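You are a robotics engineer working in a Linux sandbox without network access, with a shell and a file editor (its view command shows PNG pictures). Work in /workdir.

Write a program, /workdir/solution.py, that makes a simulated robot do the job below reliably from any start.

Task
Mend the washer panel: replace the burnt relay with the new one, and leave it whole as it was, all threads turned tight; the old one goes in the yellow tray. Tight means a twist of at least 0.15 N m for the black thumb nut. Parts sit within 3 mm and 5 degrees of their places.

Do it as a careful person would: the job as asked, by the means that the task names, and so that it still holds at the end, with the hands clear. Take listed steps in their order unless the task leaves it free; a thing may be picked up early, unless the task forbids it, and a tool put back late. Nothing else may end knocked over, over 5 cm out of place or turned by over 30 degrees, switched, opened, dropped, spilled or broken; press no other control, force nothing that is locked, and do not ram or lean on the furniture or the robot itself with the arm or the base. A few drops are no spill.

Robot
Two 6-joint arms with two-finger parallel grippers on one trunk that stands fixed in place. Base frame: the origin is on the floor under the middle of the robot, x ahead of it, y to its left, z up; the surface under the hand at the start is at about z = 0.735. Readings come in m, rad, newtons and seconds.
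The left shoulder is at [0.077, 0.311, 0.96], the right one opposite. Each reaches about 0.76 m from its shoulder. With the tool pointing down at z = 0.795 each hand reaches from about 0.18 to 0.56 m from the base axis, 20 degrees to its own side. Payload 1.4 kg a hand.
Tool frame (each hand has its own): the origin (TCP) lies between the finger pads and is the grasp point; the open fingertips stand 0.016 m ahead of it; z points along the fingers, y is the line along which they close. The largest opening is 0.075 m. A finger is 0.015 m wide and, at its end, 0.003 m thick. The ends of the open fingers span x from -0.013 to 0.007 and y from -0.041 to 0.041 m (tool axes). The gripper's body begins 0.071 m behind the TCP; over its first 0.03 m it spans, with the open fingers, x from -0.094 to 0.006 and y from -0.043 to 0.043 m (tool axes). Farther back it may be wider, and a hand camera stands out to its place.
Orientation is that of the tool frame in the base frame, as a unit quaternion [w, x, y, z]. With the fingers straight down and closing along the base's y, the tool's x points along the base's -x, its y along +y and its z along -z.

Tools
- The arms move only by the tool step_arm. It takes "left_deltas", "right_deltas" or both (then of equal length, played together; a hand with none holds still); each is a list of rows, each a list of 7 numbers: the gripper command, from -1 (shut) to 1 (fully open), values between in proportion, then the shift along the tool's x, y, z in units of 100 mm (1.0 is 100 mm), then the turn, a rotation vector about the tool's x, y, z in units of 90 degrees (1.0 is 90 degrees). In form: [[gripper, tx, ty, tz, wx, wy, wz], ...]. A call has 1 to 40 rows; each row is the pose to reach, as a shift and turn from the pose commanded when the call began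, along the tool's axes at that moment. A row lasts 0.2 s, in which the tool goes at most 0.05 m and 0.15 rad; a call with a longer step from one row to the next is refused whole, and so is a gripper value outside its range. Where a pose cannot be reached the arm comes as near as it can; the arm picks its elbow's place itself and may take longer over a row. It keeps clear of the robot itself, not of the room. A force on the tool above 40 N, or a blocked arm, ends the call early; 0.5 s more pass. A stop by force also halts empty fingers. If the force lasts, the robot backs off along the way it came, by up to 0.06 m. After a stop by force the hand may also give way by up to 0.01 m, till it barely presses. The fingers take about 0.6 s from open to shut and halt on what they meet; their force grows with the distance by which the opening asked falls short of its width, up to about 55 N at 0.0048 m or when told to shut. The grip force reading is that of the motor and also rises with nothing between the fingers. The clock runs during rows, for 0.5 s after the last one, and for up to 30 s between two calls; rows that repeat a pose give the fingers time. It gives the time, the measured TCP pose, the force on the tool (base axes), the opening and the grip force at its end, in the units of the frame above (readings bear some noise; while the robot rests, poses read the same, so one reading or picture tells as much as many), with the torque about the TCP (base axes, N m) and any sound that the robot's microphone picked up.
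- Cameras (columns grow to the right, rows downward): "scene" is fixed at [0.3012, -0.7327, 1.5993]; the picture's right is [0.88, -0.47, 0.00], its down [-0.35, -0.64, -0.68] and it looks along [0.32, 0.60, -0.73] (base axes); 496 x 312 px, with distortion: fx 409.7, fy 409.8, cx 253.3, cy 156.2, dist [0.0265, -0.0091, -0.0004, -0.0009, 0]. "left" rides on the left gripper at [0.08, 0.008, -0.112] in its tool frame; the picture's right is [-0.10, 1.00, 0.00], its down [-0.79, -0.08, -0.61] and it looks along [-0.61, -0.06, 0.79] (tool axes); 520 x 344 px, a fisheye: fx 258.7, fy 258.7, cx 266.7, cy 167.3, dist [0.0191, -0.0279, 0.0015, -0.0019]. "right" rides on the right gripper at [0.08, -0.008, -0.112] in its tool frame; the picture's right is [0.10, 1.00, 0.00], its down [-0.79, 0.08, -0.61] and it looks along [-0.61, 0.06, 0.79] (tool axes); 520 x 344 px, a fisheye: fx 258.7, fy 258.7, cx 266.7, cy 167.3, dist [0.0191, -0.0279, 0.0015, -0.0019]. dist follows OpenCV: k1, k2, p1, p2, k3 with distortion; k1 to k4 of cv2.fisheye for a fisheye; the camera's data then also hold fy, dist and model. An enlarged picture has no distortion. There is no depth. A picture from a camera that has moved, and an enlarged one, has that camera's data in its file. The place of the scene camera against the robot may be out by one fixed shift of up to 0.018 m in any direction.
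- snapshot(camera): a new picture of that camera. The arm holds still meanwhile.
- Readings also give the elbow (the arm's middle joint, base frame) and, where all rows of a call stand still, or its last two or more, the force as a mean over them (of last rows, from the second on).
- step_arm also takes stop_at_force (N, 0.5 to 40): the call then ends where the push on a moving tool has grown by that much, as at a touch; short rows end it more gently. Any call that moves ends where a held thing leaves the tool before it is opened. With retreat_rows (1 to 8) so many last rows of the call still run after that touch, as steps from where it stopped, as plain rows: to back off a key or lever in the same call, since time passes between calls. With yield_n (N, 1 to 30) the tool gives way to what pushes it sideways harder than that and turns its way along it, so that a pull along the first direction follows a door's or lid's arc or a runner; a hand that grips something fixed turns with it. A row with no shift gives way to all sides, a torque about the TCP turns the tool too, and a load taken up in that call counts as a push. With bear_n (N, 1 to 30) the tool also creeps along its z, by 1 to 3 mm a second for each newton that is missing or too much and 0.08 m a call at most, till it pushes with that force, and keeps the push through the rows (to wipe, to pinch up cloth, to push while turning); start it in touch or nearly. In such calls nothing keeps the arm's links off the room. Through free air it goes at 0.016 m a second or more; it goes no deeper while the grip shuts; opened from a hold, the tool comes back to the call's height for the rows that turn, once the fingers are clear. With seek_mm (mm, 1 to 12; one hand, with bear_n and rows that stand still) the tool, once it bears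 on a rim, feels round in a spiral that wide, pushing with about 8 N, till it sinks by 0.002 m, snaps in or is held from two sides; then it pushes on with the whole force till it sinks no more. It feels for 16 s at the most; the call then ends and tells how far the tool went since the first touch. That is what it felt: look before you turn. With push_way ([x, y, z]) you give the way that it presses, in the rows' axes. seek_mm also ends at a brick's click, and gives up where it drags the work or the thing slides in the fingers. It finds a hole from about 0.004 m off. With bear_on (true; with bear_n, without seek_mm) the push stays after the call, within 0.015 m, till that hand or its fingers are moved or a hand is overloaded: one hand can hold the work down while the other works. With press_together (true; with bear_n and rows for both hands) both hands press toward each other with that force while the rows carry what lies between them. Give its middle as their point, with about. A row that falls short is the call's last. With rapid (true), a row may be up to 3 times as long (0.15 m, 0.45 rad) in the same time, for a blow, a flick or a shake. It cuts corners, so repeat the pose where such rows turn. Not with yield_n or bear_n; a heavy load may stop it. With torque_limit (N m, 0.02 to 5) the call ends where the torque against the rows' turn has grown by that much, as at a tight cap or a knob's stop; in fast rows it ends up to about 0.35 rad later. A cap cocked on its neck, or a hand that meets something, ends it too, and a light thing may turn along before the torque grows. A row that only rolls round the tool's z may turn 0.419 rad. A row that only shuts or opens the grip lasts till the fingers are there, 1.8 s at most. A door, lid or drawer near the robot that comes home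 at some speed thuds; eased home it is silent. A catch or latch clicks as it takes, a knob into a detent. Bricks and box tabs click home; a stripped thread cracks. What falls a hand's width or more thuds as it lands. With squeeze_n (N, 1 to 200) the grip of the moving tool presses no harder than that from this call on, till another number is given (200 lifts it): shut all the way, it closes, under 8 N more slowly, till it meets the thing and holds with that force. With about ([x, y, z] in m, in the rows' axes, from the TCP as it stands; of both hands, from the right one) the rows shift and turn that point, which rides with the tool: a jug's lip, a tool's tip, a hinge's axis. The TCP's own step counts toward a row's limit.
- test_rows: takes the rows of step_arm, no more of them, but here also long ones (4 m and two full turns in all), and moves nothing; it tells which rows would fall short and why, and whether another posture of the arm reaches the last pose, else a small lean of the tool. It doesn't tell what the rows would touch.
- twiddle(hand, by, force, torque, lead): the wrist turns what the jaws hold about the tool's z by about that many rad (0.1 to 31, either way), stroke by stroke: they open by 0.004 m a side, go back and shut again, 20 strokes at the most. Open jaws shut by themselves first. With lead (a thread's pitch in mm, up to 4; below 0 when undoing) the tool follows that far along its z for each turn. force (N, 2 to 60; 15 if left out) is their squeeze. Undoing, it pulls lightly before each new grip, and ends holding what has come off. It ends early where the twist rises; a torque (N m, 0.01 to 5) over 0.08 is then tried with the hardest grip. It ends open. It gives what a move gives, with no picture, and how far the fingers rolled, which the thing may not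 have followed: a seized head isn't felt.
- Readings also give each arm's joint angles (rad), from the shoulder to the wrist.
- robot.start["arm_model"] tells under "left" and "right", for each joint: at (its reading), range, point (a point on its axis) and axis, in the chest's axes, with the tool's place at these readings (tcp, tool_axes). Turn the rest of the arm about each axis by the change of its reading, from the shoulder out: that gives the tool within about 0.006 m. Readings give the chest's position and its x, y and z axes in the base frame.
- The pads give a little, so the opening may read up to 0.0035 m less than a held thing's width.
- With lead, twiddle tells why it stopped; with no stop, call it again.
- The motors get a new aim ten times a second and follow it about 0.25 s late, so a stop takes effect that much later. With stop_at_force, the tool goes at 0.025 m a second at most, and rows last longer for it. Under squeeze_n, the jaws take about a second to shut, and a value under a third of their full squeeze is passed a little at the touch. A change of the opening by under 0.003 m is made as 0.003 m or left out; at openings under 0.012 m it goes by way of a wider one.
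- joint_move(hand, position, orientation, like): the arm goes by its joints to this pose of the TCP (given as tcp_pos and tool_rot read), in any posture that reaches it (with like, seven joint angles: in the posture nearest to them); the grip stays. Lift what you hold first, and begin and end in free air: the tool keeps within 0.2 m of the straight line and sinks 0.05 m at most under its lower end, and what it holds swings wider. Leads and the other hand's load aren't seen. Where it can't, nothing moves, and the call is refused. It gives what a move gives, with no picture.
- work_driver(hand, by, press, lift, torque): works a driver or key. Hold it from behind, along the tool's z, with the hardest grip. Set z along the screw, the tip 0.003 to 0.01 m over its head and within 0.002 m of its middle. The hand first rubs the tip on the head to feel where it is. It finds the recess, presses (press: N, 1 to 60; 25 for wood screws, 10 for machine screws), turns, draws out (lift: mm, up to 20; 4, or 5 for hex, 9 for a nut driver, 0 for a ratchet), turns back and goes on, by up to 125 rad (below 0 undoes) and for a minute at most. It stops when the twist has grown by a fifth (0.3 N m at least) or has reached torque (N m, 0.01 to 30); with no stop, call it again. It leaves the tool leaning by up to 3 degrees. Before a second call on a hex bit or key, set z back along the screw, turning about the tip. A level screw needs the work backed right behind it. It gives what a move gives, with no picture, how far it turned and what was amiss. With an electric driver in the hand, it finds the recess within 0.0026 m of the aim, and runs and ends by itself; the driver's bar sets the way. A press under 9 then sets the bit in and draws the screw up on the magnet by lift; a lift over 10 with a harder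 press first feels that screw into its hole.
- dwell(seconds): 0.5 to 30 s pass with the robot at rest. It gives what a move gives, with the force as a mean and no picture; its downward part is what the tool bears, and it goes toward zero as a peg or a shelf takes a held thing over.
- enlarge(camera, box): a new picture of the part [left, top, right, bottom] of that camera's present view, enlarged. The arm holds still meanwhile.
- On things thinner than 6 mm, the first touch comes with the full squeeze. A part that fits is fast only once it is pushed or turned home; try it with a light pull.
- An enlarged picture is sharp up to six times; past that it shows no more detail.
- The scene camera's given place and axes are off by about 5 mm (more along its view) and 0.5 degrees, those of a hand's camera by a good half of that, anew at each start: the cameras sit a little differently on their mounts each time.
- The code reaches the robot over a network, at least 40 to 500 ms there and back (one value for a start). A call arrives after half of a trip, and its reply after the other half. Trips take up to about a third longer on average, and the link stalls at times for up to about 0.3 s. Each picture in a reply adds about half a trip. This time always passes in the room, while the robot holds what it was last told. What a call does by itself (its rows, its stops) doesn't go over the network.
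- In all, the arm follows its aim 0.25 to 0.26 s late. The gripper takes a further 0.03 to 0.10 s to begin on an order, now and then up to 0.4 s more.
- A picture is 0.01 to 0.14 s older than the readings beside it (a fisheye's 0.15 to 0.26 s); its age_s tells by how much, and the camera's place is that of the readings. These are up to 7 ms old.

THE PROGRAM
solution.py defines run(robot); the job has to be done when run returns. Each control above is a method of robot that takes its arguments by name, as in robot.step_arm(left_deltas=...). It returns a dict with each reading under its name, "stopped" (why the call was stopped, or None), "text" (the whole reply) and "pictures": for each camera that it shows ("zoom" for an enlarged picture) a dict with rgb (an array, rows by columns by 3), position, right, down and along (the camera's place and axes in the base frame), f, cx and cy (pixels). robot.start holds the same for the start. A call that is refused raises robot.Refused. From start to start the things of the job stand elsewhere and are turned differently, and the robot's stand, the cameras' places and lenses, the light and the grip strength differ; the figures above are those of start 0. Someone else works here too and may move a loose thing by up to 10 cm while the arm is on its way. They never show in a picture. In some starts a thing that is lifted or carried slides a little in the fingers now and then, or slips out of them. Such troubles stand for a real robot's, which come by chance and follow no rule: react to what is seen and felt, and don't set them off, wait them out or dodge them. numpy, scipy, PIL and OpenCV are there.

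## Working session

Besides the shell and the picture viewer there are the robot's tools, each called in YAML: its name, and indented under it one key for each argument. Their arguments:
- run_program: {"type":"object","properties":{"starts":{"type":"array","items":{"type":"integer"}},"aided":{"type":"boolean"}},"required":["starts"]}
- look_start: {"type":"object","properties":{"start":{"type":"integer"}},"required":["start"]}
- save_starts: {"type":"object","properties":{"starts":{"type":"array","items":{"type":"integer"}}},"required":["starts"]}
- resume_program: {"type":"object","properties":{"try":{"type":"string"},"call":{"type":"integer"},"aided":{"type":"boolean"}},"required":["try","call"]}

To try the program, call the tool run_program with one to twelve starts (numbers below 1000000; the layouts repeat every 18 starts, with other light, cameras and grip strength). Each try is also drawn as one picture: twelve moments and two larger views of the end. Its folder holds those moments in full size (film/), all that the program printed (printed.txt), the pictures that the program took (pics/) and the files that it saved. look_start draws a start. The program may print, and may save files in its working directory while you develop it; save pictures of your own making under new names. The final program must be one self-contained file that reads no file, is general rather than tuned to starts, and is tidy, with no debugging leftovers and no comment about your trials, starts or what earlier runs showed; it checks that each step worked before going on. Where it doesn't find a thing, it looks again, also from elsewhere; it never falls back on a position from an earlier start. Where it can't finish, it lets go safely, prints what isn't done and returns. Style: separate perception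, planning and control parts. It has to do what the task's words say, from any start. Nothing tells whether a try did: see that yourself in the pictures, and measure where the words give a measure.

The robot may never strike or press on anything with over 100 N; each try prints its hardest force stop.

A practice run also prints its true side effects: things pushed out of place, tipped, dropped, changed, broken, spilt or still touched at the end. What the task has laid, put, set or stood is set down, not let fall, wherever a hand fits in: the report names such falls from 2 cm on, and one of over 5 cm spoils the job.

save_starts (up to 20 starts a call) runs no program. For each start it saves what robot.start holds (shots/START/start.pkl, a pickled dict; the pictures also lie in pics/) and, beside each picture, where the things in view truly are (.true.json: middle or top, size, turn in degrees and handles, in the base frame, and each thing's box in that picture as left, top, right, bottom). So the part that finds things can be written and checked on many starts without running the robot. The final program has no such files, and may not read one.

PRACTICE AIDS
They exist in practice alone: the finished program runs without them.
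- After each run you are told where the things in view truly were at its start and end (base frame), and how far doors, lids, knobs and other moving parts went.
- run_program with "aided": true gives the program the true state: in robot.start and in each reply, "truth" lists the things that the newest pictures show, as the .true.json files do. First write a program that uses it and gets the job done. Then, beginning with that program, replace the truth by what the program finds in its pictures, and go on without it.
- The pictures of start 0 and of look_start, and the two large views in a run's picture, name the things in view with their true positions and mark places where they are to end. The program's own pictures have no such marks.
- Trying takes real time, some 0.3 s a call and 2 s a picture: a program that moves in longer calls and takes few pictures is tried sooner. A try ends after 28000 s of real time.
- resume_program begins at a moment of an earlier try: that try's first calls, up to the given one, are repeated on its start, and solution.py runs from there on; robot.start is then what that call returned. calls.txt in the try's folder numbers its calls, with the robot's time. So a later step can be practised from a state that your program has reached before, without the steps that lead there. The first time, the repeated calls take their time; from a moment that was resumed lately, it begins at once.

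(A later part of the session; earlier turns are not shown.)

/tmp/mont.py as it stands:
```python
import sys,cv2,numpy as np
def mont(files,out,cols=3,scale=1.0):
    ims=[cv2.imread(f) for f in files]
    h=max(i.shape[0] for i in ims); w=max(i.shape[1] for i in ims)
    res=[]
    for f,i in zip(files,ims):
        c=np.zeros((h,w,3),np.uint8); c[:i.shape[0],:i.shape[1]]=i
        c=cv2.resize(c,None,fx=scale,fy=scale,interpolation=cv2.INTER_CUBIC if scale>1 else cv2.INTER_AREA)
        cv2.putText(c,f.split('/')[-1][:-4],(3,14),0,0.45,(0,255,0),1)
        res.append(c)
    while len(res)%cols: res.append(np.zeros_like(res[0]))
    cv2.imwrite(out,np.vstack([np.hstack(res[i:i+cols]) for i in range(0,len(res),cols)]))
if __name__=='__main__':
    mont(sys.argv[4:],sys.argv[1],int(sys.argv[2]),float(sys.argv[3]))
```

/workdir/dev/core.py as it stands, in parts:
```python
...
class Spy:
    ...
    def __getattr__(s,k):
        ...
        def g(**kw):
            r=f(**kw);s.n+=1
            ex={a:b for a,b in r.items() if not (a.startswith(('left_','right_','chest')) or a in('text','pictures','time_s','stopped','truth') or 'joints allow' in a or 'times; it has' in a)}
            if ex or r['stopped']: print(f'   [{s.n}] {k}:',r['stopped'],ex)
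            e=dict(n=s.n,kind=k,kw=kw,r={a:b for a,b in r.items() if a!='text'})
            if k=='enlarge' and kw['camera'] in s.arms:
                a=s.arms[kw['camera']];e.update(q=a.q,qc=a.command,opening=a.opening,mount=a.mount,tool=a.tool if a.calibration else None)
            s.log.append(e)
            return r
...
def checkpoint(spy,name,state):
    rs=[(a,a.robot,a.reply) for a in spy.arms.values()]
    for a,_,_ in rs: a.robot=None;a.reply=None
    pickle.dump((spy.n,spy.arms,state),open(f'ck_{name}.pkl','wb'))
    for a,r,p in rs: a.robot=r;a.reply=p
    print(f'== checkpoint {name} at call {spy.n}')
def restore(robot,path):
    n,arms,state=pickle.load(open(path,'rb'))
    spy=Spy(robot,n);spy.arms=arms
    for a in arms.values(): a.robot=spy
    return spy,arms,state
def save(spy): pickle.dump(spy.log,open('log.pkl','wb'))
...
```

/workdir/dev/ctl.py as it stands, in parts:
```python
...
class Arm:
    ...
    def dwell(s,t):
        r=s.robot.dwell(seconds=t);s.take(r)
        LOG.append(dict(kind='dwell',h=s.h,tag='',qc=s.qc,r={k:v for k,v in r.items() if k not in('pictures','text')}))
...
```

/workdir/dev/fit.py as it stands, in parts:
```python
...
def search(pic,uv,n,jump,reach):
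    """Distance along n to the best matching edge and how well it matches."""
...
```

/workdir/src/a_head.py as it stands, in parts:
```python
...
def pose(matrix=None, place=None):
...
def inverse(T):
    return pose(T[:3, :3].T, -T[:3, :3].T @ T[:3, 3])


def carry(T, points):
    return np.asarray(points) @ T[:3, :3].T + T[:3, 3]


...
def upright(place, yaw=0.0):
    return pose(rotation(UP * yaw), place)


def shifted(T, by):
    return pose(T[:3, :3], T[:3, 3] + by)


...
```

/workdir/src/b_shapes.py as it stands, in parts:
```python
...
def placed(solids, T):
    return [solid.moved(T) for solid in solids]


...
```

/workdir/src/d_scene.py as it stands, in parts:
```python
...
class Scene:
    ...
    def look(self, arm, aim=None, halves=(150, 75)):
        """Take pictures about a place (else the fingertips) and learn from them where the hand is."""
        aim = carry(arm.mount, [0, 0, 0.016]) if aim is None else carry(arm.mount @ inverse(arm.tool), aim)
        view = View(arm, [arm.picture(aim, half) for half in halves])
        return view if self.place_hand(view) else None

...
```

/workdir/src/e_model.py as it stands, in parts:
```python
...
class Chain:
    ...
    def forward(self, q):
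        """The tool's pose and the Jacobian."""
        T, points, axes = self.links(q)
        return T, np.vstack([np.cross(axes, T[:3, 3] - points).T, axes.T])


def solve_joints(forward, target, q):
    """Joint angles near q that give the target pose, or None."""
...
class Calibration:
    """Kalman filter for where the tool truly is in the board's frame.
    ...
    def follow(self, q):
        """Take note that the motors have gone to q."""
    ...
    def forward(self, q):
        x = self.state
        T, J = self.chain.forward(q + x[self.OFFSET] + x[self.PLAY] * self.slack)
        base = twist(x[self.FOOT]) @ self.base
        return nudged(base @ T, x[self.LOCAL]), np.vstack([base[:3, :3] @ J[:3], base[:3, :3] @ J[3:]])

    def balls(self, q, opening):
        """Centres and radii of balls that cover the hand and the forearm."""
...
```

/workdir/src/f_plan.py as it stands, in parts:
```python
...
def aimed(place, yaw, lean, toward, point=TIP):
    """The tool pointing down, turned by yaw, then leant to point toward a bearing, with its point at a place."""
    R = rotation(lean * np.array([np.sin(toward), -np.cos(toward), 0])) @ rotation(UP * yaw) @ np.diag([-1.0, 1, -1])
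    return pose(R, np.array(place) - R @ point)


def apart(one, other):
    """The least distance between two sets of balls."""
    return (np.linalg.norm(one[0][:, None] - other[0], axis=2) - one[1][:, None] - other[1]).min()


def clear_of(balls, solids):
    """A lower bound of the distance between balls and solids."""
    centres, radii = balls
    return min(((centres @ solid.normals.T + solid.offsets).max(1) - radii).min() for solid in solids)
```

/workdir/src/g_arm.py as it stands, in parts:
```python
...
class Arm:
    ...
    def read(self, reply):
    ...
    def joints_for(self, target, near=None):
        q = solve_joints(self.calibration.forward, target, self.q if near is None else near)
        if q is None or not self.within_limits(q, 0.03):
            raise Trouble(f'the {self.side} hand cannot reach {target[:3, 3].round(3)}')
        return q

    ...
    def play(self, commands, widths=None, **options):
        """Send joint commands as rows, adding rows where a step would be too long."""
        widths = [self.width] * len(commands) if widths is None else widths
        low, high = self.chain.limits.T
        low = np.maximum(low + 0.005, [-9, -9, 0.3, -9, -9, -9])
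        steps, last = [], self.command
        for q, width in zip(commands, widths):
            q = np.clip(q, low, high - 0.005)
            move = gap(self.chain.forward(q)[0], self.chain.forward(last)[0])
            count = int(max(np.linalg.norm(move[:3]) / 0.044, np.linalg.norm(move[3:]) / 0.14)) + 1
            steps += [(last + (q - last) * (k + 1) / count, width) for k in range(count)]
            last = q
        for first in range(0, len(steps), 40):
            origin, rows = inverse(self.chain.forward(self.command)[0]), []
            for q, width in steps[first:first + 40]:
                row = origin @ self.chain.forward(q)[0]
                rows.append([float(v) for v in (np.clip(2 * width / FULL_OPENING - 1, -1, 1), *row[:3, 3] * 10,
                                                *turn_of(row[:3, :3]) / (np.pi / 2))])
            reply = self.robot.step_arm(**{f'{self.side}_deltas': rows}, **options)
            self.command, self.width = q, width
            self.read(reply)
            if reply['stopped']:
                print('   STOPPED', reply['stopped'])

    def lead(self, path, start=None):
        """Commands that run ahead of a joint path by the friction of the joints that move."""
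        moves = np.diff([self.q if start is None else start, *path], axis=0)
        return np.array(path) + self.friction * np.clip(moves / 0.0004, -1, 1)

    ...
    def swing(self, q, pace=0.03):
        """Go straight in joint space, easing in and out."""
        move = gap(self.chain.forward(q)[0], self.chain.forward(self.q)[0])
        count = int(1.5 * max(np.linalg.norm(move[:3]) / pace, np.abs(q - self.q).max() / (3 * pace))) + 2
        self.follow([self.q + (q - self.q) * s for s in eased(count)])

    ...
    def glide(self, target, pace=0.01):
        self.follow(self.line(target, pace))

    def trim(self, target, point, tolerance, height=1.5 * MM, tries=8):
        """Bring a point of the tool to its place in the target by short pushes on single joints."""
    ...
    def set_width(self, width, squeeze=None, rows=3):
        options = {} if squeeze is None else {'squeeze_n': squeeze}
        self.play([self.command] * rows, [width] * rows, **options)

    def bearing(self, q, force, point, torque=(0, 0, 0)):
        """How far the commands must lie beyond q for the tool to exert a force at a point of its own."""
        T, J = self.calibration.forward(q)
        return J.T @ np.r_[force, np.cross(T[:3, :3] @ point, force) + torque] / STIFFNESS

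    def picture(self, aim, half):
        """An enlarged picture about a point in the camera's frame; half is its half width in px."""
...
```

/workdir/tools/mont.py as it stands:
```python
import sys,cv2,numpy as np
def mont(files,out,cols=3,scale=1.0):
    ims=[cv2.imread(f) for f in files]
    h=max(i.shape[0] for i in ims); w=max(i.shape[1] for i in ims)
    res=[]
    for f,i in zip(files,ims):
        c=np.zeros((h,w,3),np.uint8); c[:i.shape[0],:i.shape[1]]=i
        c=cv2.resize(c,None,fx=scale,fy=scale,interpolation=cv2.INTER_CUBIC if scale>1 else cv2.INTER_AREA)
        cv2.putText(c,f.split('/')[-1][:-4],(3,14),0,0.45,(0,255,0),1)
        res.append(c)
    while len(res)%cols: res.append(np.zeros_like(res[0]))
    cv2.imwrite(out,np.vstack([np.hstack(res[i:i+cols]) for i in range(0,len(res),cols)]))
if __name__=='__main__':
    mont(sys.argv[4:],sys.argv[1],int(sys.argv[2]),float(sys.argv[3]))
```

```bash
cd /workdir; python - <<'EOF'
s=open('src/g_arm.py').read()
s=s.replace('''            if reply['stopped']:
                print('   STOPPED', reply['stopped'])
''','''            if reply['stopped']:
                self.command = self.q.copy()
                return False
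        return True
''')
open('src/g_arm.py','w').write(s)
s=open('dev/core.py').read()
s=s.replace("or 'joints allow' in a","or a=='stops so far' or a.startswith('stopped in') or 'joints allow' in a")
open('dev/core.py','w').write(s)
EOF
cat > solution.py <<'EOF'
import sys;sys.path.insert(0,'/workdir/dev')
from core import *
import re
def run(robot):
  spy,arms,sc=restore(robot,'/workdir/runs/009_start9/ck_knob.pkl')
  try:
    a=arms['right'];b=arms['left']
    a.glide(shifted(a.tool,[0,0,0.05]));a.glide(shifted(a.tool,[-0.05,-0.12,0.03]))
    b.set_width(0)
    S=np.array([0.008,0.05,0.045])
    for yaw,lean,tw,step in((-30,10,-32,1),(-30,35,-32,1),(30,25,-90,1),(30,25,-90,0),(-30,10,-32,-1),(30,25,-90,-1)):
        T=aimed(S,yaw*DEG,lean*DEG,tw*DEG)
        b.swing(b.joints_for(shifted(T,[0,0,0.03])));sc.look(b,halves=(150,))
        b.glide(shifted(T,[0,0,0.003]))
        q0=b.q.copy();b.play([q0+b.bearing(q0,-UP*6,TIP)]*3);q0=b.q.copy()
        def rep(F,tag):
            d=b.bearing(q0,-UP*F,TIP);g=gap(b.chain.forward(q0+d)[0],b.chain.forward(q0)[0])
            print(tag,(yaw,lean,tw),'F',F,'dq',d.round(3),'pos',np.linalg.norm(g[:3]).round(3),'rot',np.linalg.norm(g[3:]).round(3),'force',b.force)
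        if step==1:
            Fs=np.arange(7,41,1)
            ok=b.play([q0+b.bearing(q0,-UP*F,TIP) for F in Fs])
            rep(40 if ok else Fs[int(re.search(r'row (\d+)',b.reply['stopped'])[1])-1],'ramp')
        elif step==0:
            for F in range(10,41,2):
                if not b.play([q0+b.bearing(q0,-UP*F,TIP)]): break
            rep(F,'steps')
        else:
            for k in range(3):
                w=(b.chain.forward(b.command)[0][:3,:3].T@-UP).tolist()
                r=spy.step_arm(left_deltas=[[-1,0,0,0,0,0,0]]*20,bear_n=30,bear_on=True,push_way=w);b.read(r)
                print('bear',b.force,(carry(b.tool,TIP)*1000).round(1),r['text'][-260:] if k==0 else '')
            b.read(spy.dwell(seconds=2));print('dwell',b.force)
            Tj=shifted(b.chain.forward(b.q)[0],[0,0,0.04]);
            r=spy.joint_move(hand='left',position=Tj[:3,3].tolist(),orientation=np.roll(Rotation.from_matrix(Tj[:3,:3]).as_quat(),1).tolist());b.read(r)
            b.command=solve_joints(b.chain.forward,Tj,b.q)
            continue
        b.glide(shifted(T,[0,0,0.03]))
  finally: save(spy)
EOF
```

```text
(no output)
```

resume_program:
  try: "009_start9"
  call: 29
  aided: true

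```text
start 9: the program ran to its end; ended at 176 s after 56 calls; force stops 0; side effects: none; picture: runs/015_start9/film.png
truly, at the start (base frame, m): white fascia middle [0.48, -0.015, 0.768], turned -90.0 degrees; new relay middle [0.43, 0.197, 0.752], turned -21.0 degrees; black thumb nut middle [0.48, 0.107, 0.787], turned -90.0 degrees; black thumb nut middle [0.48, -0.137, 0.787], turned -90.0 degrees; programme knob middle [0.48, -0.081, 0.789], turned -90.0 degrees; scrap top [0.48, -0.27, 0.748], turned -90.0 degrees; yellow tray middle [0.48, -0.27, 0.755], turned -90.0 degrees; control panel housing middle [0.48, -0.015, 0.768], turned -90.0 degrees; panel kit board middle [0.48, -0.015, 0.743], turned -90.0 degrees; blue t-shirt middle [0.526, 0.467, 0.781], its own corners (two of the hem, then the upper outer ends) [[0.569, 0.565, 0.737], [0.55, 0.533, 0.736], [0.486, 0.564, 0.766], [0.5, 0.563, 0.739]], the middle of its top edge [0.505, 0.408, 0.814], 12% lying open; yellow towel middle [0.509, -0.487, 0.759], its own corners [[0.527, -0.403, 0.738], [0.583, -0.493, 0.74], [0.541, -0.637, 0.748], [0.532, -0.422, 0.775]], 24% lying open
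truly, at the end (base frame, m): white fascia middle [0.481, -0.017, 0.768], turned -90.0 degrees; new relay middle [0.431, 0.196, 0.752], turned -21.0 degrees; black thumb nut middle [0.481, 0.105, 0.787], turned -90.0 degrees; black thumb nut middle [0.481, -0.139, 0.787], turned -90.0 degrees; programme knob middle [0.481, -0.083, 0.789], turned -90.0 degrees; scrap top [0.481, -0.271, 0.748], turned -90.0 degrees; control panel housing middle [0.481, -0.017, 0.768], turned -90.0 degrees; panel kit board middle [0.481, -0.016, 0.743], turned -90.0 degrees; yellow tray middle [0.481, -0.271, 0.755], turned -90.0 degrees; yellow towel middle [0.509, -0.487, 0.759], its own corners [[0.527, -0.403, 0.738], [0.583, -0.493, 0.74], [0.541, -0.637, 0.748], [0.532, -0.422, 0.775]], 24% lying open; control panel leaflet middle [0.764, -0.275, 0.868], turned -87.0 degrees; blue t-shirt middle [0.526, 0.467, 0.781], its own corners (two of the hem, then the upper outer ends) [[0.569, 0.565, 0.737], [0.55, 0.533, 0.736], [0.486, 0.564, 0.766], [0.5, 0.563, 0.739]], the middle of its top edge [0.505, 0.408, 0.814], 12% lying open
: stopped in row 32 (left hand): the arm was blocked (hand on something outside); the commanded pose is now the measured one {}
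ramp (-30, 10, -32) F 38 dq [ 0.001  0.225  0.117 -0.005  0.009 -0.002] pos 0.151 rot 0.337 force [-1.4  0.9  6. ]
   look left n=544 share=0.92 surprise [-1.   0.7 -0.4  0.7  9.2 -1. ] [0.08 0.13 0.18 1.91 2.37 0.92]
   [43] step_arm: stopped in row 26 (left hand): the arm was blocked (hand on something outside); the commanded pose is now the measured one {}
ramp (-30, 35, -32) F 32 dq [ 0.002  0.189  0.124  0.341  0.005 -0.003] pos 0.206 rot 0.653 force [0.  0.2 6.7]
   look left n=538 share=0.90 surprise [ 0.8  0.1 -0.7 -2.5 -7.4 -1.6] [0.19 0.17 0.17 1.96 2.59 1.09]
   [49] step_arm: stopped in row 28 (left hand): the arm was blocked (hand on something outside); the commanded pose is now the measured one {}
ramp (30, 25, -90) F 34 dq [ 0.001  0.191  0.097 -0.022  0.365 -0.051] pos 0.16 rot 0.445 force [1.6 0.2 6.3]
   look left n=512 share=0.91 surprise [ 0.2  0.7 -0.3 -0.6 -1.   1.6] [0.18 0.17 0.17 1.94 2.48 1.08]
   [66] step_arm: stopped in row 1 (left hand): the arm was blocked (hand on something outside); the commanded pose is now the measured one {}
steps (30, 25, -90) F 32 dq [ 0.001  0.182  0.093 -0.01   0.333 -0.047] pos 0.152 rot 0.419 force [-0.3  0.7  4.7]
   look left n=609 share=0.92 surprise [-0.6  0.6 -0.4  0.2 -2.2 -0.5] [0.11 0.14 0.15 1.7  1.83 0.66]
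bear [-5.21  2.93 22.61] [-0.9 57.  38.3] 1.766, 0.723, 1.491, -0.258]
right_elbow: [0.1739, -0.2701, 1.2051]
left joints allow a turn about the tool's z of: [2.269, -1.92]
chest position: [-0.0005, -0.0001, 0.9601]
chest axes: [[1.0, 0.0, 0.0006], [0.0, 1.0, 0.0], [-0.0006, 0.0, 1.0]]
stops so far: 4
bear [-7.42  4.16 30.38] [-1.6 57.5 34.5] 
   [74] step_arm: stopped in row 18 (left hand): the arm was blocked (hand on something outside); the commanded pose is now the measured one {}
bear [-6.9   3.89 30.9 ] [-0.6 56.6 43.9] 
dwell [-3.14  1.54  3.43]
   look left n=469 share=0.82 surprise [ 0.2  0.5 -0.3 -4.  -1.1 -1. ] [0.23 0.23 0.18 2.44 3.05 1.56]
bear [-6.85  6.5  20.06] [ 3. 48. 41.] 0.723, 1.491, -0.258]
right_elbow: [0.1739, -0.2701, 1.2051]
left joints allow a turn about the tool's z of: [3.142, -1.047]
chest position: [-0.0005, 0.0001, 0.9601]
chest axes: [[1.0, 0.0, 0.0006], [0.0, 1.0, -0.0002], [-0.0006, 0.0002, 1.0]]
stops so far: 5
bear [-10.14  11.88  30.09] [ 3.3 47.4 40.6] 
bear [-9.9  12.16 30.79] [ 3.5 47.1 40.6] 
dwell [-9.22 11.86 30.94]
```

```bash
cd /workdir; cat $(ls -d runs/* | tail -1)/printed.txt | cut -c1-420 | grep -v look
```

```text
   [37] step_arm: stopped in row 32 (left hand): the arm was blocked (hand on something outside); the commanded pose is now the measured one {}
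ramp (-30, 10, -32) F 38 dq [ 0.001  0.225  0.117 -0.005  0.009 -0.002] pos 0.151 rot 0.337 force [-1.4  0.9  6. ]
   [43] step_arm: stopped in row 26 (left hand): the arm was blocked (hand on something outside); the commanded pose is now the measured one {}
ramp (-30, 35, -32) F 32 dq [ 0.002  0.189  0.124  0.341  0.005 -0.003] pos 0.206 rot 0.653 force [0.  0.2 6.7]
   [49] step_arm: stopped in row 28 (left hand): the arm was blocked (hand on something outside); the commanded pose is now the measured one {}
ramp (30, 25, -90) F 34 dq [ 0.001  0.191  0.097 -0.022  0.365 -0.051] pos 0.16 rot 0.445 force [1.6 0.2 6.3]
   [66] step_arm: stopped in row 1 (left hand): the arm was blocked (hand on something outside); the commanded pose is now the measured one {}
steps (30, 25, -90) F 32 dq [ 0.001  0.182  0.093 -0.01   0.333 -0.047] pos 0.152 rot 0.419 force [-0.3  0.7  4.7]
bear [-5.21  2.93 22.61] [-0.9 57.  38.3] 1.766, 0.723, 1.491, -0.258]
right_elbow: [0.1739, -0.2701, 1.2051]
left joints allow a turn about the tool's z of: [2.269, -1.92]
chest position: [-0.0005, -0.0001, 0.9601]
chest axes: [[1.0, 0.0, 0.0006], [0.0, 1.0, 0.0], [-0.0006, 0.0, 1.0]]
stops so far: 4
bear [-7.42  4.16 30.38] [-1.6 57.5 34.5] 
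   [74] step_arm: stopped in row 18 (left hand): the arm was blocked (hand on something outside); the commanded pose is now the measured one {}
bear [-6.9   3.89 30.9 ] [-0.6 56.6 43.9] 
dwell [-3.14  1.54  3.43]
bear [-6.85  6.5  20.06] [ 3. 48. 41.] 0.723, 1.491, -0.258]
right_elbow: [0.1739, -0.2701, 1.2051]
left joints allow a turn about the tool's z of: [3.142, -1.047]
chest position: [-0.0005, 0.0001, 0.9601]
chest axes: [[1.0, 0.0, 0.0006], [0.0, 1.0, -0.0002], [-0.0006, 0.0002, 1.0]]
stops so far: 5
bear [-10.14  11.88  30.09] [ 3.3 47.4 40.6] 
bear [-9.9  12.16 30.79] [ 3.5 47.1 40.6] 
dwell [-9.22 11.86 30.94]
```

```bash
cd /workdir; cat > /tmp/t.py <<'EOF'
import sys;sys.path.insert(0,'/workdir/dev')
from core import *
import itertools
class R: start=pickle.load(open('shots/9/start.pkl','rb'))
sc=Scene()
sol=BOARD+[s for p in sc.parts for s in placed(p.solids,p.pose)]
def cap(arm,q,d):
    dq=arm.bearing(q,np.array(d),TIP);T=arm.chain.forward(q)[0];F=25
    for _ in range(3): F*=0.135/np.linalg.norm(gap(arm.chain.forward(q+dq*F)[0],T)[:3])
    return F
for c in((.48,-.015),(.53,.085),(.53,-.065)):
    base=inverse(upright([*c,0.735]));arms={s:Arm(R,s) for s in('left','right')}
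    for a in arms.values(): a.calibration=Calibration(a.chain,base,a.q)
    def radial(arm,p):
        d=np.array(p)-carry(base,arm.chain.points[0]);return np.arctan2(d[1],d[0])
    for nm,a,b,K,spots in(('knob',arms['right'],arms['left'],[0,-.066,.05],(-38,-20,0,20,40)),('relay',arms['left'],arms['right'],[0,.075,.03],(40,20,0,-20,-40))):
        sg=1 if nm=='knob' else -1
        W=[]
        for yaw,lean,tw in itertools.product((-40,-20,0,20) if nm=='knob' else (0,),(0,8,15,22,30,38),(-60,-30,0,30,60)):
            try:q=a.joints_for(aimed(K,sg*yaw*DEG,lean*DEG,radial(a,K)+tw*DEG))
            except Trouble: continue
            W.append((cap(a,q,UP)-4,a.calibration.balls(q,0.04),(yaw,lean,tw)))
        best=[]
        for y in spots:
            S=[0.008,y*MM,0.045 if nm=='knob' else .022];ra=radial(b,S)
            for yaw,lean,tw in itertools.product((-30,0,30,60),(10,20,28,36,44),(-40,-20,0)):
                try:q=b.joints_for(aimed(S,sg*yaw*DEG,lean*DEG,ra+sg*tw*DEG))
                except Trouble: continue
                B=b.calibration.balls(q,0)
                if nm=='knob' and clear_of(B,sol)<0.002: continue
                P=cap(b,q,[.25*np.cos(ra),.25*np.sin(ra),-1])+4
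                L=135-sg*K[1]*1000;hold=(P*(135-sg*y)+3*135)/L
                for F,A,o in W:
                    if apart(A,B)>0.012: best.append((round(min(F,hold),1),round(F),round(hold),round(P),y,o,(yaw,lean,tw)))
        best.sort(reverse=True);print(c,nm,best[:2],'max pull',round(max(w[0] for w in W)))
EOF
python /tmp/t.py | sed 's/np.float64//g'
```

```text
(0.48, -0.015) knob [((28.8), 29, 30, 36, -20, (-40, 8, 60), (0, 20, -40)), ((28.7), 30, 29, 40, 0, (0, 15, 60), (30, 10, 0))] max pull 37
(0.48, -0.015) relay [((29.2), 31, 29, 42, 0, (0, 8, -60), (30, 10, -20)), ((29.2), 30, 29, 42, 0, (0, 8, -30), (30, 10, -20))] max pull 35
(0.53, 0.085) knob [((18.9), 19, 24, 38, 20, (-20, 30, -60), (30, 20, -40)), ((18.9), 19, 24, 38, 20, (-20, 30, -60), (0, 28, -40))] max pull 19
(0.53, 0.085) relay [((21.6), 24, 22, 24, 40, (0, 30, -60), (30, 28, 0)), ((21.6), 23, 22, 24, 40, (0, 38, -60), (30, 28, 0))] max pull 33
(0.53, -0.065) knob [((22.6), 28, 23, 27, -20, (0, 15, 60), (0, 28, 0)), ((22.6), 27, 23, 27, -20, (-20, 15, 60), (0, 28, 0))] max pull 32
(0.53, -0.065) relay [((21.8), 22, 27, 39, 0, (0, 15, 30), (0, 20, -40)), ((21.8), 22, 26, 32, 20, (0, 15, 30), (30, 28, -40))] max pull 22
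```

```bash
cd /workdir; cat >> dev/core.py <<'EOF'
def radial(arm,p):
    d=np.array(p)-carry(arm.calibration.base,arm.chain.points[0]);return np.arctan2(d[1],d[0])
def mm(v): return (np.asarray(v)*1000).round(1)
EOF
cat > solution.py <<'EOF'
import sys;sys.path.insert(0,'/workdir/dev')
from core import *
def run(robot):
  spy,arms,sc=restore(robot,'/workdir/runs/009_start9/ck_knob.pkl')
  try:
    a=arms['right'];b=arms['left']
    a.glide(shifted(a.tool,[0,0,0.03]))
    K=np.array([0,-0.066,0.051]);T=aimed(K,0,15*DEG,radial(a,K)+60*DEG)
    a.glide(shifted(T,[0,0,0.022]));sc.look(a);a.glide(T);a.trim(T,TIP,0.0005);sc.look(a);a.trim(T,TIP,0.0005)
    S=np.array([0.008,0.005,0.045]);ra=radial(b,S);T=aimed(S,30*DEG,12*DEG,ra-10*DEG)
    print('apart',apart(a.calibration.balls(a.q,0.05),b.calibration.balls(b.joints_for(T),0)))
    b.set_width(0)
    b.swing(b.joints_for(shifted(T,[0,0.04,0.06])));sc.look(b)
    b.glide(shifted(T,[0,0,0.012]));sc.look(b)
    b.glide(shifted(T,[0,0,0.003]));print('miss',gap(T,b.tool)*1000)
    d=np.array([.15*np.cos(ra),.15*np.sin(ra),-1])
    q0=b.q.copy();b.play([q0+b.bearing(q0,-UP*6,TIP)]*3);q0=b.q.copy()
    b.play([q0+b.bearing(q0,d*F,TIP) for F in np.arange(8,35,2)]);print(b.force,mm(gap(b.chain.forward(b.command)[0],b.chain.forward(b.q)[0])))
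    a.set_width(0,50,rows=5);print('open',a.opening,a.reply['right_finger_force'],a.force)
    q0=a.q.copy();t0=a.tool;t1=b.tool
    for F in(4,8,12,14,16,18,20,22,24,26,28,30,32):
        cmd=q0+a.bearing(q0,np.array([0,0,F]),np.array([0,0,.01]))
        a.play([cmd]*3);b.read(a.reply)
        print(F,'moved',(gap(a.tool,t0)*1000).round(1),'force',a.force,'open',a.opening,'helper',(gap(b.tool,t1)*1000).round(1)[:3],b.force)
        a.picture(carry(a.mount,[0,0,0.016]),100)
        if gap(a.tool,t0)[2]>0.02: break
    a.glide(shifted(t0,[0,0,0.04]))
    sc.knob.pose=None
    sc.look(a);b.picture(carry(b.mount,[0,0,0.016]),150)
    checkpoint(spy,'pulled',sc)
  finally: save(spy)
EOF
cat > tools/last.sh <<'EOF'
#!/bin/bash
cat $(ls -d /workdir/runs/* | tail -1)/printed.txt | cut -c1-${1:-260}
EOF
chmod +x tools/last.sh
```

```text
(no output)
```

resume_program:
  try: "009_start9"
  call: 29
  aided: true

```text
start 9: the program ran to its end; ended at 112 s after 46 calls; force stops 0; side effects: cp fascia is still touched; cp knob is still touched; picture: runs/016_start9/film.png
truly, at the start (base frame, m): white fascia middle [0.48, -0.015, 0.768], turned -90.0 degrees; new relay middle [0.43, 0.197, 0.752], turned -21.0 degrees; black thumb nut middle [0.48, 0.107, 0.787], turned -90.0 degrees; black thumb nut middle [0.48, -0.137, 0.787], turned -90.0 degrees; programme knob middle [0.48, -0.081, 0.789], turned -90.0 degrees; scrap top [0.48, -0.27, 0.748], turned -90.0 degrees; yellow tray middle [0.48, -0.27, 0.755], turned -90.0 degrees; control panel housing middle [0.48, -0.015, 0.768], turned -90.0 degrees; panel kit board middle [0.48, -0.015, 0.743], turned -90.0 degrees; blue t-shirt middle [0.526, 0.467, 0.781], its own corners (two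 of the hem, then the upper outer ends) [[0.569, 0.565, 0.737], [0.55, 0.533, 0.736], [0.486, 0.564, 0.766], [0.5, 0.563, 0.739]], the middle of its top edge [0.505, 0.408, 0.814], 12% lying open; yellow towel middle [0.509, -0.487, 0.759], its own corners [[0.527, -0.403, 0.738], [0.583, -0.493, 0.74], [0.541, -0.637, 0.748], [0.532, -0.422, 0.775]], 24% lying open
truly, at the end (base frame, m): white fascia middle [0.481, -0.015, 0.768], turned -90.0 degrees; new relay middle [0.43, 0.197, 0.752], turned -21.0 degrees; black thumb nut middle [0.481, 0.107, 0.787], turned -90.0 degrees; black thumb nut middle [0.481, -0.137, 0.787], turned -90.0 degrees; programme knob middle [0.481, -0.083, 0.826], turned -88.0 degrees; scrap top [0.48, -0.27, 0.748], turned -90.0 degrees; control panel housing middle [0.481, -0.015, 0.768], turned -90.0 degrees; panel kit board middle [0.48, -0.015, 0.743], turned -90.0 degrees; yellow tray middle [0.48, -0.27, 0.755], turned -90.0 degrees; control panel leaflet middle [0.764, -0.275, 0.868], turned -87.0 degrees; yellow towel middle [0.509, -0.487, 0.759], its own corners [[0.527, -0.403, 0.738], [0.583, -0.493, 0.74], [0.541, -0.637, 0.748], [0.532, -0.422, 0.775]], 24% lying open
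   look right n=941 share=0.88 surprise [ 1.   0.   0.2 -6.5  4.5 -0. ] [0.09 0.1  0.12 1.65 1.31 0.71]
   look right n=1035 share=0.85 surprise [ 0.2 -0.3  0.3 -1.8 -4.1 -1.9] [0.04 0.06 0.08 1.28 0.77 0.6 ]
apart 0.01836290626734026
   look left n=561 share=0.89 surprise [ 0.8 -0.   0.1 -1.9 -7.2 -1.8] [0.25 0.22 0.17 2.34 2.83 0.88]
   look left n=846 share=0.86 surprise [-0.2  0.6 -0.5  0.3 -3.6  0.5] [0.06 0.06 0.08 1.77 1.54 0.7 ]
miss [-0.701  -0.2197 -2.4783 -1.6554 -3.513  -2.4155]
[ 1.1 -0.1 30.5] [ -43.4   52.  -110.8  243.7  132.3    2.9]
open 0.0328 53.2 [-2.1  -0.7   1.14]
4 moved [ 0.  -0.5  1.1  1.   0.4 -1.4] force [-8.56 -2.61 -3.6 ] open 0.0328 helper [ 0.1 -0.1 -0.2] [ 0.49 -0.23 29.89]
8 moved [ 0.2 -0.6  1.8  1.   0.5 -2.7] force [-9.49 -2.9  -7.49] open 0.0328 helper [ 0.1 -0.1 -0.3] [ 0.74  0.43 29.74]
12 moved [ 0.8 -0.3  2.7  2.2 -1.8 -2.6] force [ -4.55  -1.17 -10.63] open 0.0328 helper [ 0.2 -0.1 -0.3] [ 0.34  0.32 29.7 ]
   [70] step_arm: None {'heard': 'pop'}
14 moved [  6.8   8.9  33.1  64.3 -27.8  -0.7] force [-6.59 -2.45 -9.27] open 0.0316 helper [ 0.2 -0.1 -0.5] [ 0.01  0.28 29.71]
   look right n=687 share=0.86 surprise [-1.1 -0.1 -0.4  2.5 -8.2  1.2] [0.13 0.19 0.15 2.13 1.75 0.76]
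== checkpoint pulled at call 75
```

```bash
cd /workdir; python tools/mont.py /tmp/m.png 3 1 $(ls runs/016_start9/pics/*zoom*.png | tail -3)
```

```text
(no output)
```

View /tmp/m.png

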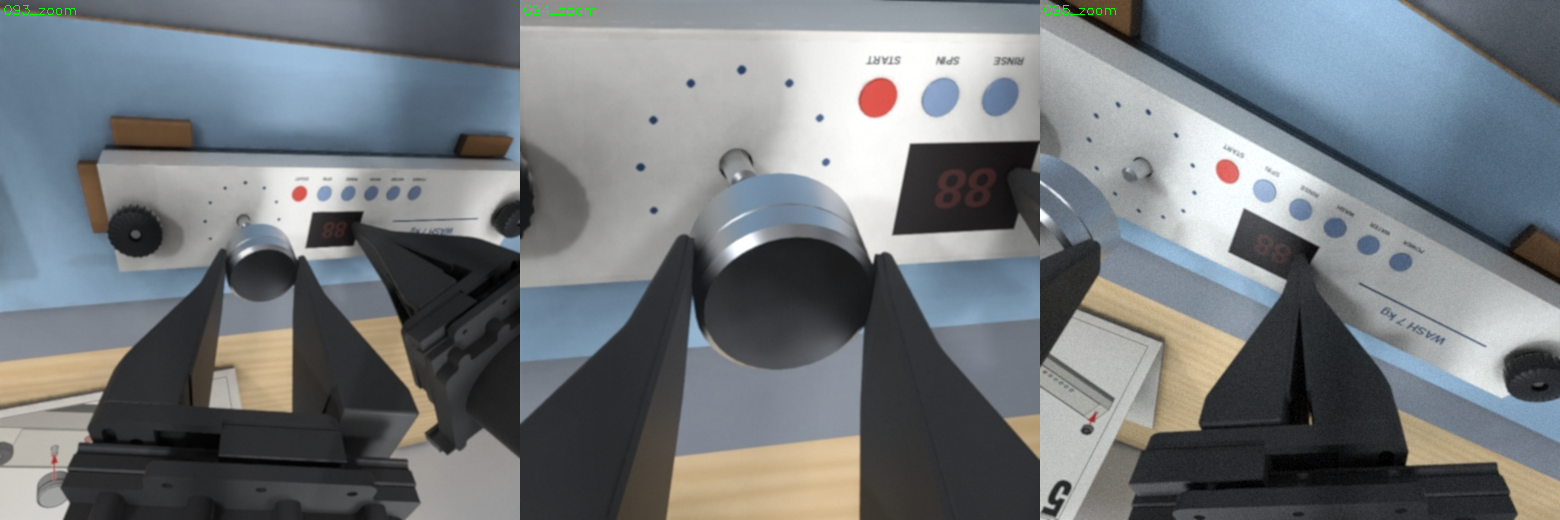

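```bash
cd /workdir; cat >> dev/core.py <<'EOF'
def tr(reply,name,base):
    return [(mm(carry(base,t['centre'])).tolist(),t['yaw'],t.get('tilt')) for t in reply['truth'] if t['name']==name]
def about(T,c,angle,rise=0):
    return upright(np.array(c)+UP*rise,angle)@pose(None,-np.array(c))@T
def put_down(a,T,push=3):
    a.glide(shifted(T,[0,0,0.004]));q0=a.joints_for(T)
    a.play([a.lead([q0])[0]+a.bearing(q0,-UP*push*s,TIP) for s in(0.3,0.6,1,1)]+[q0])
EOF
cat > solution.py <<'EOF'
import sys;sys.path.insert(0,'/workdir/dev')
from core import *
def run(robot):
  spy,arms,sc=restore(robot,'/workdir/runs/016_start9/ck_pulled.pkl')
  try:
    a=arms['right'];b=arms['left'];base=a.calibration.base
    b.play([b.q+(b.command-b.q)*s for s in(.7,.4,.1,0)]);b.glide(shifted(b.tool,[0,0,0.02]));b.glide(shifted(b.tool,[-0.05,0.12,0.08]),0.02)
    K=np.array([0,-0.066,0.051]);T=aimed(K,0,15*DEG,radial(a,K)+60*DEG)
    P=shifted(T,[-0.055,0.03,-0.036])
    a.glide(shifted(P,[0,0,0.07]));put_down(a,P);a.set_width(0.05);print('miss',mm(gap(P,a.tool)));a.glide(shifted(P,[0,0,0.07]))
    N=np.array([0,-0.122,0.051]);ra=radial(a,N);T0=aimed(N,ra,15*DEG,ra)
    a.swing(a.joints_for(shifted(T0,[0,0,0.04])));sc.look(a);a.picture(carry(a.mount@inverse(a.tool),[0,-.066,.05]),40)
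    a.set_width(0.04)
    T=about(T0,N,-45*DEG);a.glide(shifted(T,[0,0,0.02]));sc.look(a);a.glide(T);a.trim(T,TIP,0.001);sc.look(a)
    checkpoint(spy,'nut',sc)
    z=0
    for k in range(6):
        a.set_width(0,40,rows=4);print('grip',a.opening,mm(carry(a.tool,TIP)))
        path=[a.q]
        for th in np.linspace(-45,45,13)[1:]: path.append(a.joints_for(about(T0,N,th*DEG,z),path[-1]))
        if k==0:
            for q in a.lead(path[1:5]): a.play([q]*2);print('  tq',a.torque,mm(a.command-a.q))
            a.follow(path[5:])
        else: a.follow(path[1:])
        print('end',mm(carry(a.tool,TIP)),a.force,a.torque,mm(path[-1]-a.q))
        a.set_width(0.04);p=a.picture(carry(a.mount,TIP),75);print(tr(spy.log[-1]['r'],'black thumb nut',base))
        a.follow(path[::-1][1:])
    checkpoint(spy,'nut6',sc)
  finally: save(spy)
EOF
```

```text
(no output)
```

resume_program:
  try: "016_start9"
  call: 75
  aided: true

```text
start 9: the program ran to its end; ended at 238 s after 57 calls; force stops 0; side effects: cp fascia is still touched; picture: runs/017_start9/film.png
truly, at the start (base frame, m): white fascia middle [0.48, -0.015, 0.768], turned -90.0 degrees; new relay middle [0.43, 0.197, 0.752], turned -21.0 degrees; black thumb nut middle [0.48, 0.107, 0.787], turned -90.0 degrees; black thumb nut middle [0.48, -0.137, 0.787], turned -90.0 degrees; programme knob middle [0.48, -0.081, 0.789], turned -90.0 degrees; scrap top [0.48, -0.27, 0.748], turned -90.0 degrees; yellow tray middle [0.48, -0.27, 0.755], turned -90.0 degrees; control panel housing middle [0.48, -0.015, 0.768], turned -90.0 degrees; panel kit board middle [0.48, -0.015, 0.743], turned -90.0 degrees; blue t-shirt middle [0.526, 0.467, 0.781], its own corners (two of the hem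, then the upper outer ends) [[0.569, 0.565, 0.737], [0.55, 0.533, 0.736], [0.486, 0.564, 0.766], [0.5, 0.563, 0.739]], the middle of its top edge [0.505, 0.408, 0.814], 12% lying open; yellow towel middle [0.509, -0.487, 0.759], its own corners [[0.527, -0.403, 0.738], [0.583, -0.493, 0.74], [0.541, -0.637, 0.748], [0.532, -0.422, 0.775]], 24% lying open
truly, at the end (base frame, m): white fascia middle [0.481, -0.016, 0.768], turned -90.0 degrees; new relay middle [0.43, 0.197, 0.752], turned -21.0 degrees; black thumb nut middle [0.481, 0.106, 0.787], turned -90.0 degrees; black thumb nut middle [0.48, -0.138, 0.788], turned 88.0 degrees; programme knob middle [0.418, -0.05, 0.753], turned -91.0 degrees; scrap top [0.48, -0.27, 0.748], turned -90.0 degrees; control panel housing middle [0.481, -0.016, 0.768], turned -90.0 degrees; panel kit board middle [0.48, -0.015, 0.743], turned -90.0 degrees; yellow tray middle [0.48, -0.27, 0.755], turned -90.0 degrees; control panel leaflet middle [0.764, -0.275, 0.868], turned -87.0 degrees; yellow towel middle [0.509, -0.487, 0.759], its own corners [[0.527, -0.403, 0.738], [0.583, -0.493, 0.74], [0.541, -0.637, 0.748], [0.532, -0.422, 0.775]], 24% lying open; blue t-shirt middle [0.526, 0.467, 0.781], its own corners (two of the hem, then the upper outer ends) [[0.569, 0.565, 0.737], [0.55, 0.533, 0.736], [0.486, 0.564, 0.766], [0.5, 0.563, 0.739]], the middle of its top edge [0.505, 0.408, 0.814], 12% lying open
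miss [  6.9  -1.3  -8.1  -5.7 -24.1  -1.1]
   look right n=732 share=0.88 surprise [-0.7  1.  -0.6  2.  -6.1  1. ] [0.09 0.15 0.23 1.88 1.27 1.  ]
   look right n=529 share=0.76 surprise [ 0.6  1.   0.4 -6.3 -1.6 -3.9] [0.09 0.11 0.24 2.01 1.17 1.21]
   look right n=601 share=0.76 surprise [-0.4  0.9  0.8 -2.7  3.  -3.8] [0.08 0.08 0.18 1.84 0.93 1.07]
== checkpoint nut at call 98
grip 0.0236 [  -0.1 -121.9   52.6]
  tq [-0.17  0.18 -0.13] [ -5.3 -22.8  17.4 -19.3 -13.8 -26.1]
  tq [-0.14  0.13 -0.12] [ -5.8 -22.8  17.4 -17.8 -14.9 -25.1]
  tq [-0.12  0.12 -0.12] [ -6.  -22.3  16.3 -15.5 -14.5 -18.4]
  tq [-0.16  0.12 -0.1 ] [ -6.5 -22.   16.2 -15.  -15.4 -19.9]
end [   0.5 -121.3   51.8] [-5.2 -1.4  0.9] [-0.05 -0.18 -0.07] [-0.9  2.9 -0.7  2.9  3.4 -5.7]
[([1.0, 122.0, 52.0], -90.0, 0), ([1.0, -122.0, 52.0], 0.0, 0)]
grip 0.0236 [   0.3 -125.    50.1]
end [  -1.  -121.1   50. ] [-3.5 -1.2  0. ] [-0.06  0.01 -0.07] [ 1.7 -1.3 -1.8  1.1 -5.5 -2.9]
[([1.0, 121.0, 52.0], -90.0, 0), ([0.0, -123.0, 52.0], 90.0, 0)]
grip 0.0238 [  -0.8 -125.5   47.6]
end [  -1.2 -122.4   47.7] [-5.4 -1.3  0.4] [-0.12 -0.13 -0.06] [  1.5  -7.4  -0.7   1.2 -10.4  -2.7]
[([1.0, 121.0, 52.0], -90.0, 0), ([0.0, -123.0, 53.0], 180.0, 0)]
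grip 0.0238 [  -2.3 -125.2   47.3]
end [  -1.6 -124.    48.1] [-3.3 -1.9 -0.3] [-0.15 -0.18 -0.08] [  2.7  -7.7   1.7  -5.5 -16.1  -4.7]
[([1.0, 121.0, 52.0], -90.0, 0), ([0.0, -123.0, 53.0], -91.0, 0)]
grip 0.0238 [  -3.3 -124.9   47.1]
end [  -2.4 -124.8   47.2] [-3.7 -1.3 -0.6] [-0.09 -0.09 -0.07] [  3.1  -3.6  -9.1   3.3 -17.6  -2.7]
[([1.0, 121.0, 52.0], -90.0, 0), ([0.0, -123.0, 53.0], -1.0, 0)]
grip 0.0238 [  -3.4 -124.5   47.2]
end [  -2.3 -125.4   47.5] [-2.6 -0.3 -0.1] [-0.13 -0.03 -0.09] [  3.6  -7.6  -0.6  -6.7 -20.6  -2.8]
[([1.0, 121.0, 52.0], -90.0, 0), ([0.0, -123.0, 53.0], 88.0, 0)]
== checkpoint nut6 at call 132
```

```bash
/workdir/tools/last.sh
```

```text
miss [  6.9  -1.3  -8.1  -5.7 -24.1  -1.1]
   look right n=732 share=0.88 surprise [-0.7  1.  -0.6  2.  -6.1  1. ] [0.09 0.15 0.23 1.88 1.27 1.  ]
   look right n=529 share=0.76 surprise [ 0.6  1.   0.4 -6.3 -1.6 -3.9] [0.09 0.11 0.24 2.01 1.17 1.21]
   look right n=601 share=0.76 surprise [-0.4  0.9  0.8 -2.7  3.  -3.8] [0.08 0.08 0.18 1.84 0.93 1.07]
== checkpoint nut at call 98
grip 0.0236 [  -0.1 -121.9   52.6]
  tq [-0.17  0.18 -0.13] [ -5.3 -22.8  17.4 -19.3 -13.8 -26.1]
  tq [-0.14  0.13 -0.12] [ -5.8 -22.8  17.4 -17.8 -14.9 -25.1]
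  tq [-0.12  0.12 -0.12] [ -6.  -22.3  16.3 -15.5 -14.5 -18.4]
  tq [-0.16  0.12 -0.1 ] [ -6.5 -22.   16.2 -15.  -15.4 -19.9]
end [   0.5 -121.3   51.8] [-5.2 -1.4  0.9] [-0.05 -0.18 -0.07] [-0.9  2.9 -0.7  2.9  3.4 -5.7]
[([1.0, 122.0, 52.0], -90.0, 0), ([1.0, -122.0, 52.0], 0.0, 0)]
grip 0.0236 [   0.3 -125.    50.1]
end [  -1.  -121.1   50. ] [-3.5 -1.2  0. ] [-0.06  0.01 -0.07] [ 1.7 -1.3 -1.8  1.1 -5.5 -2.9]
[([1.0, 121.0, 52.0], -90.0, 0), ([0.0, -123.0, 52.0], 90.0, 0)]
grip 0.0238 [  -0.8 -125.5   47.6]
end [  -1.2 -122.4   47.7] [-5.4 -1.3  0.4] [-0.12 -0.13 -0.06] [  1.5  -7.4  -0.7   1.2 -10.4  -2.7]
[([1.0, 121.0, 52.0], -90.0, 0), ([0.0, -123.0, 53.0], 180.0, 0)]
grip 0.0238 [  -2.3 -125.2   47.3]
end [  -1.6 -124.    48.1] [-3.3 -1.9 -0.3] [-0.15 -0.18 -0.08] [  2.7  -7.7   1.7  -5.5 -16.1  -4.7]
[([1.0, 121.0, 52.0], -90.0, 0), ([0.0, -123.0, 53.0], -91.0, 0)]
grip 0.0238 [  -3.3 -124.9   47.1]
end [  -2.4 -124.8   47.2] [-3.7 -1.3 -0.6] [-0.09 -0.09 -0.07] [  3.1  -3.6  -9.1   3.3 -17.6  -2.7]
[([1.0, 121.0, 52.0], -90.0, 0), ([0.0, -123.0, 53.0], -1.0, 0)]
grip 0.0238 [  -3.4 -124.5   47.2]
end [  -2.3 -125.4   47.5] [-2.6 -0.3 -0.1] [-0.13 -0.03 -0.09] [  3.6  -7.6  -0.6  -6.7 -20.6  -2.8]
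[([1.0, 121.0, 52.0], -90.0, 0), ([0.0, -123.0, 53.0], 88.0, 0)]
== checkpoint nut6 at call 132
```

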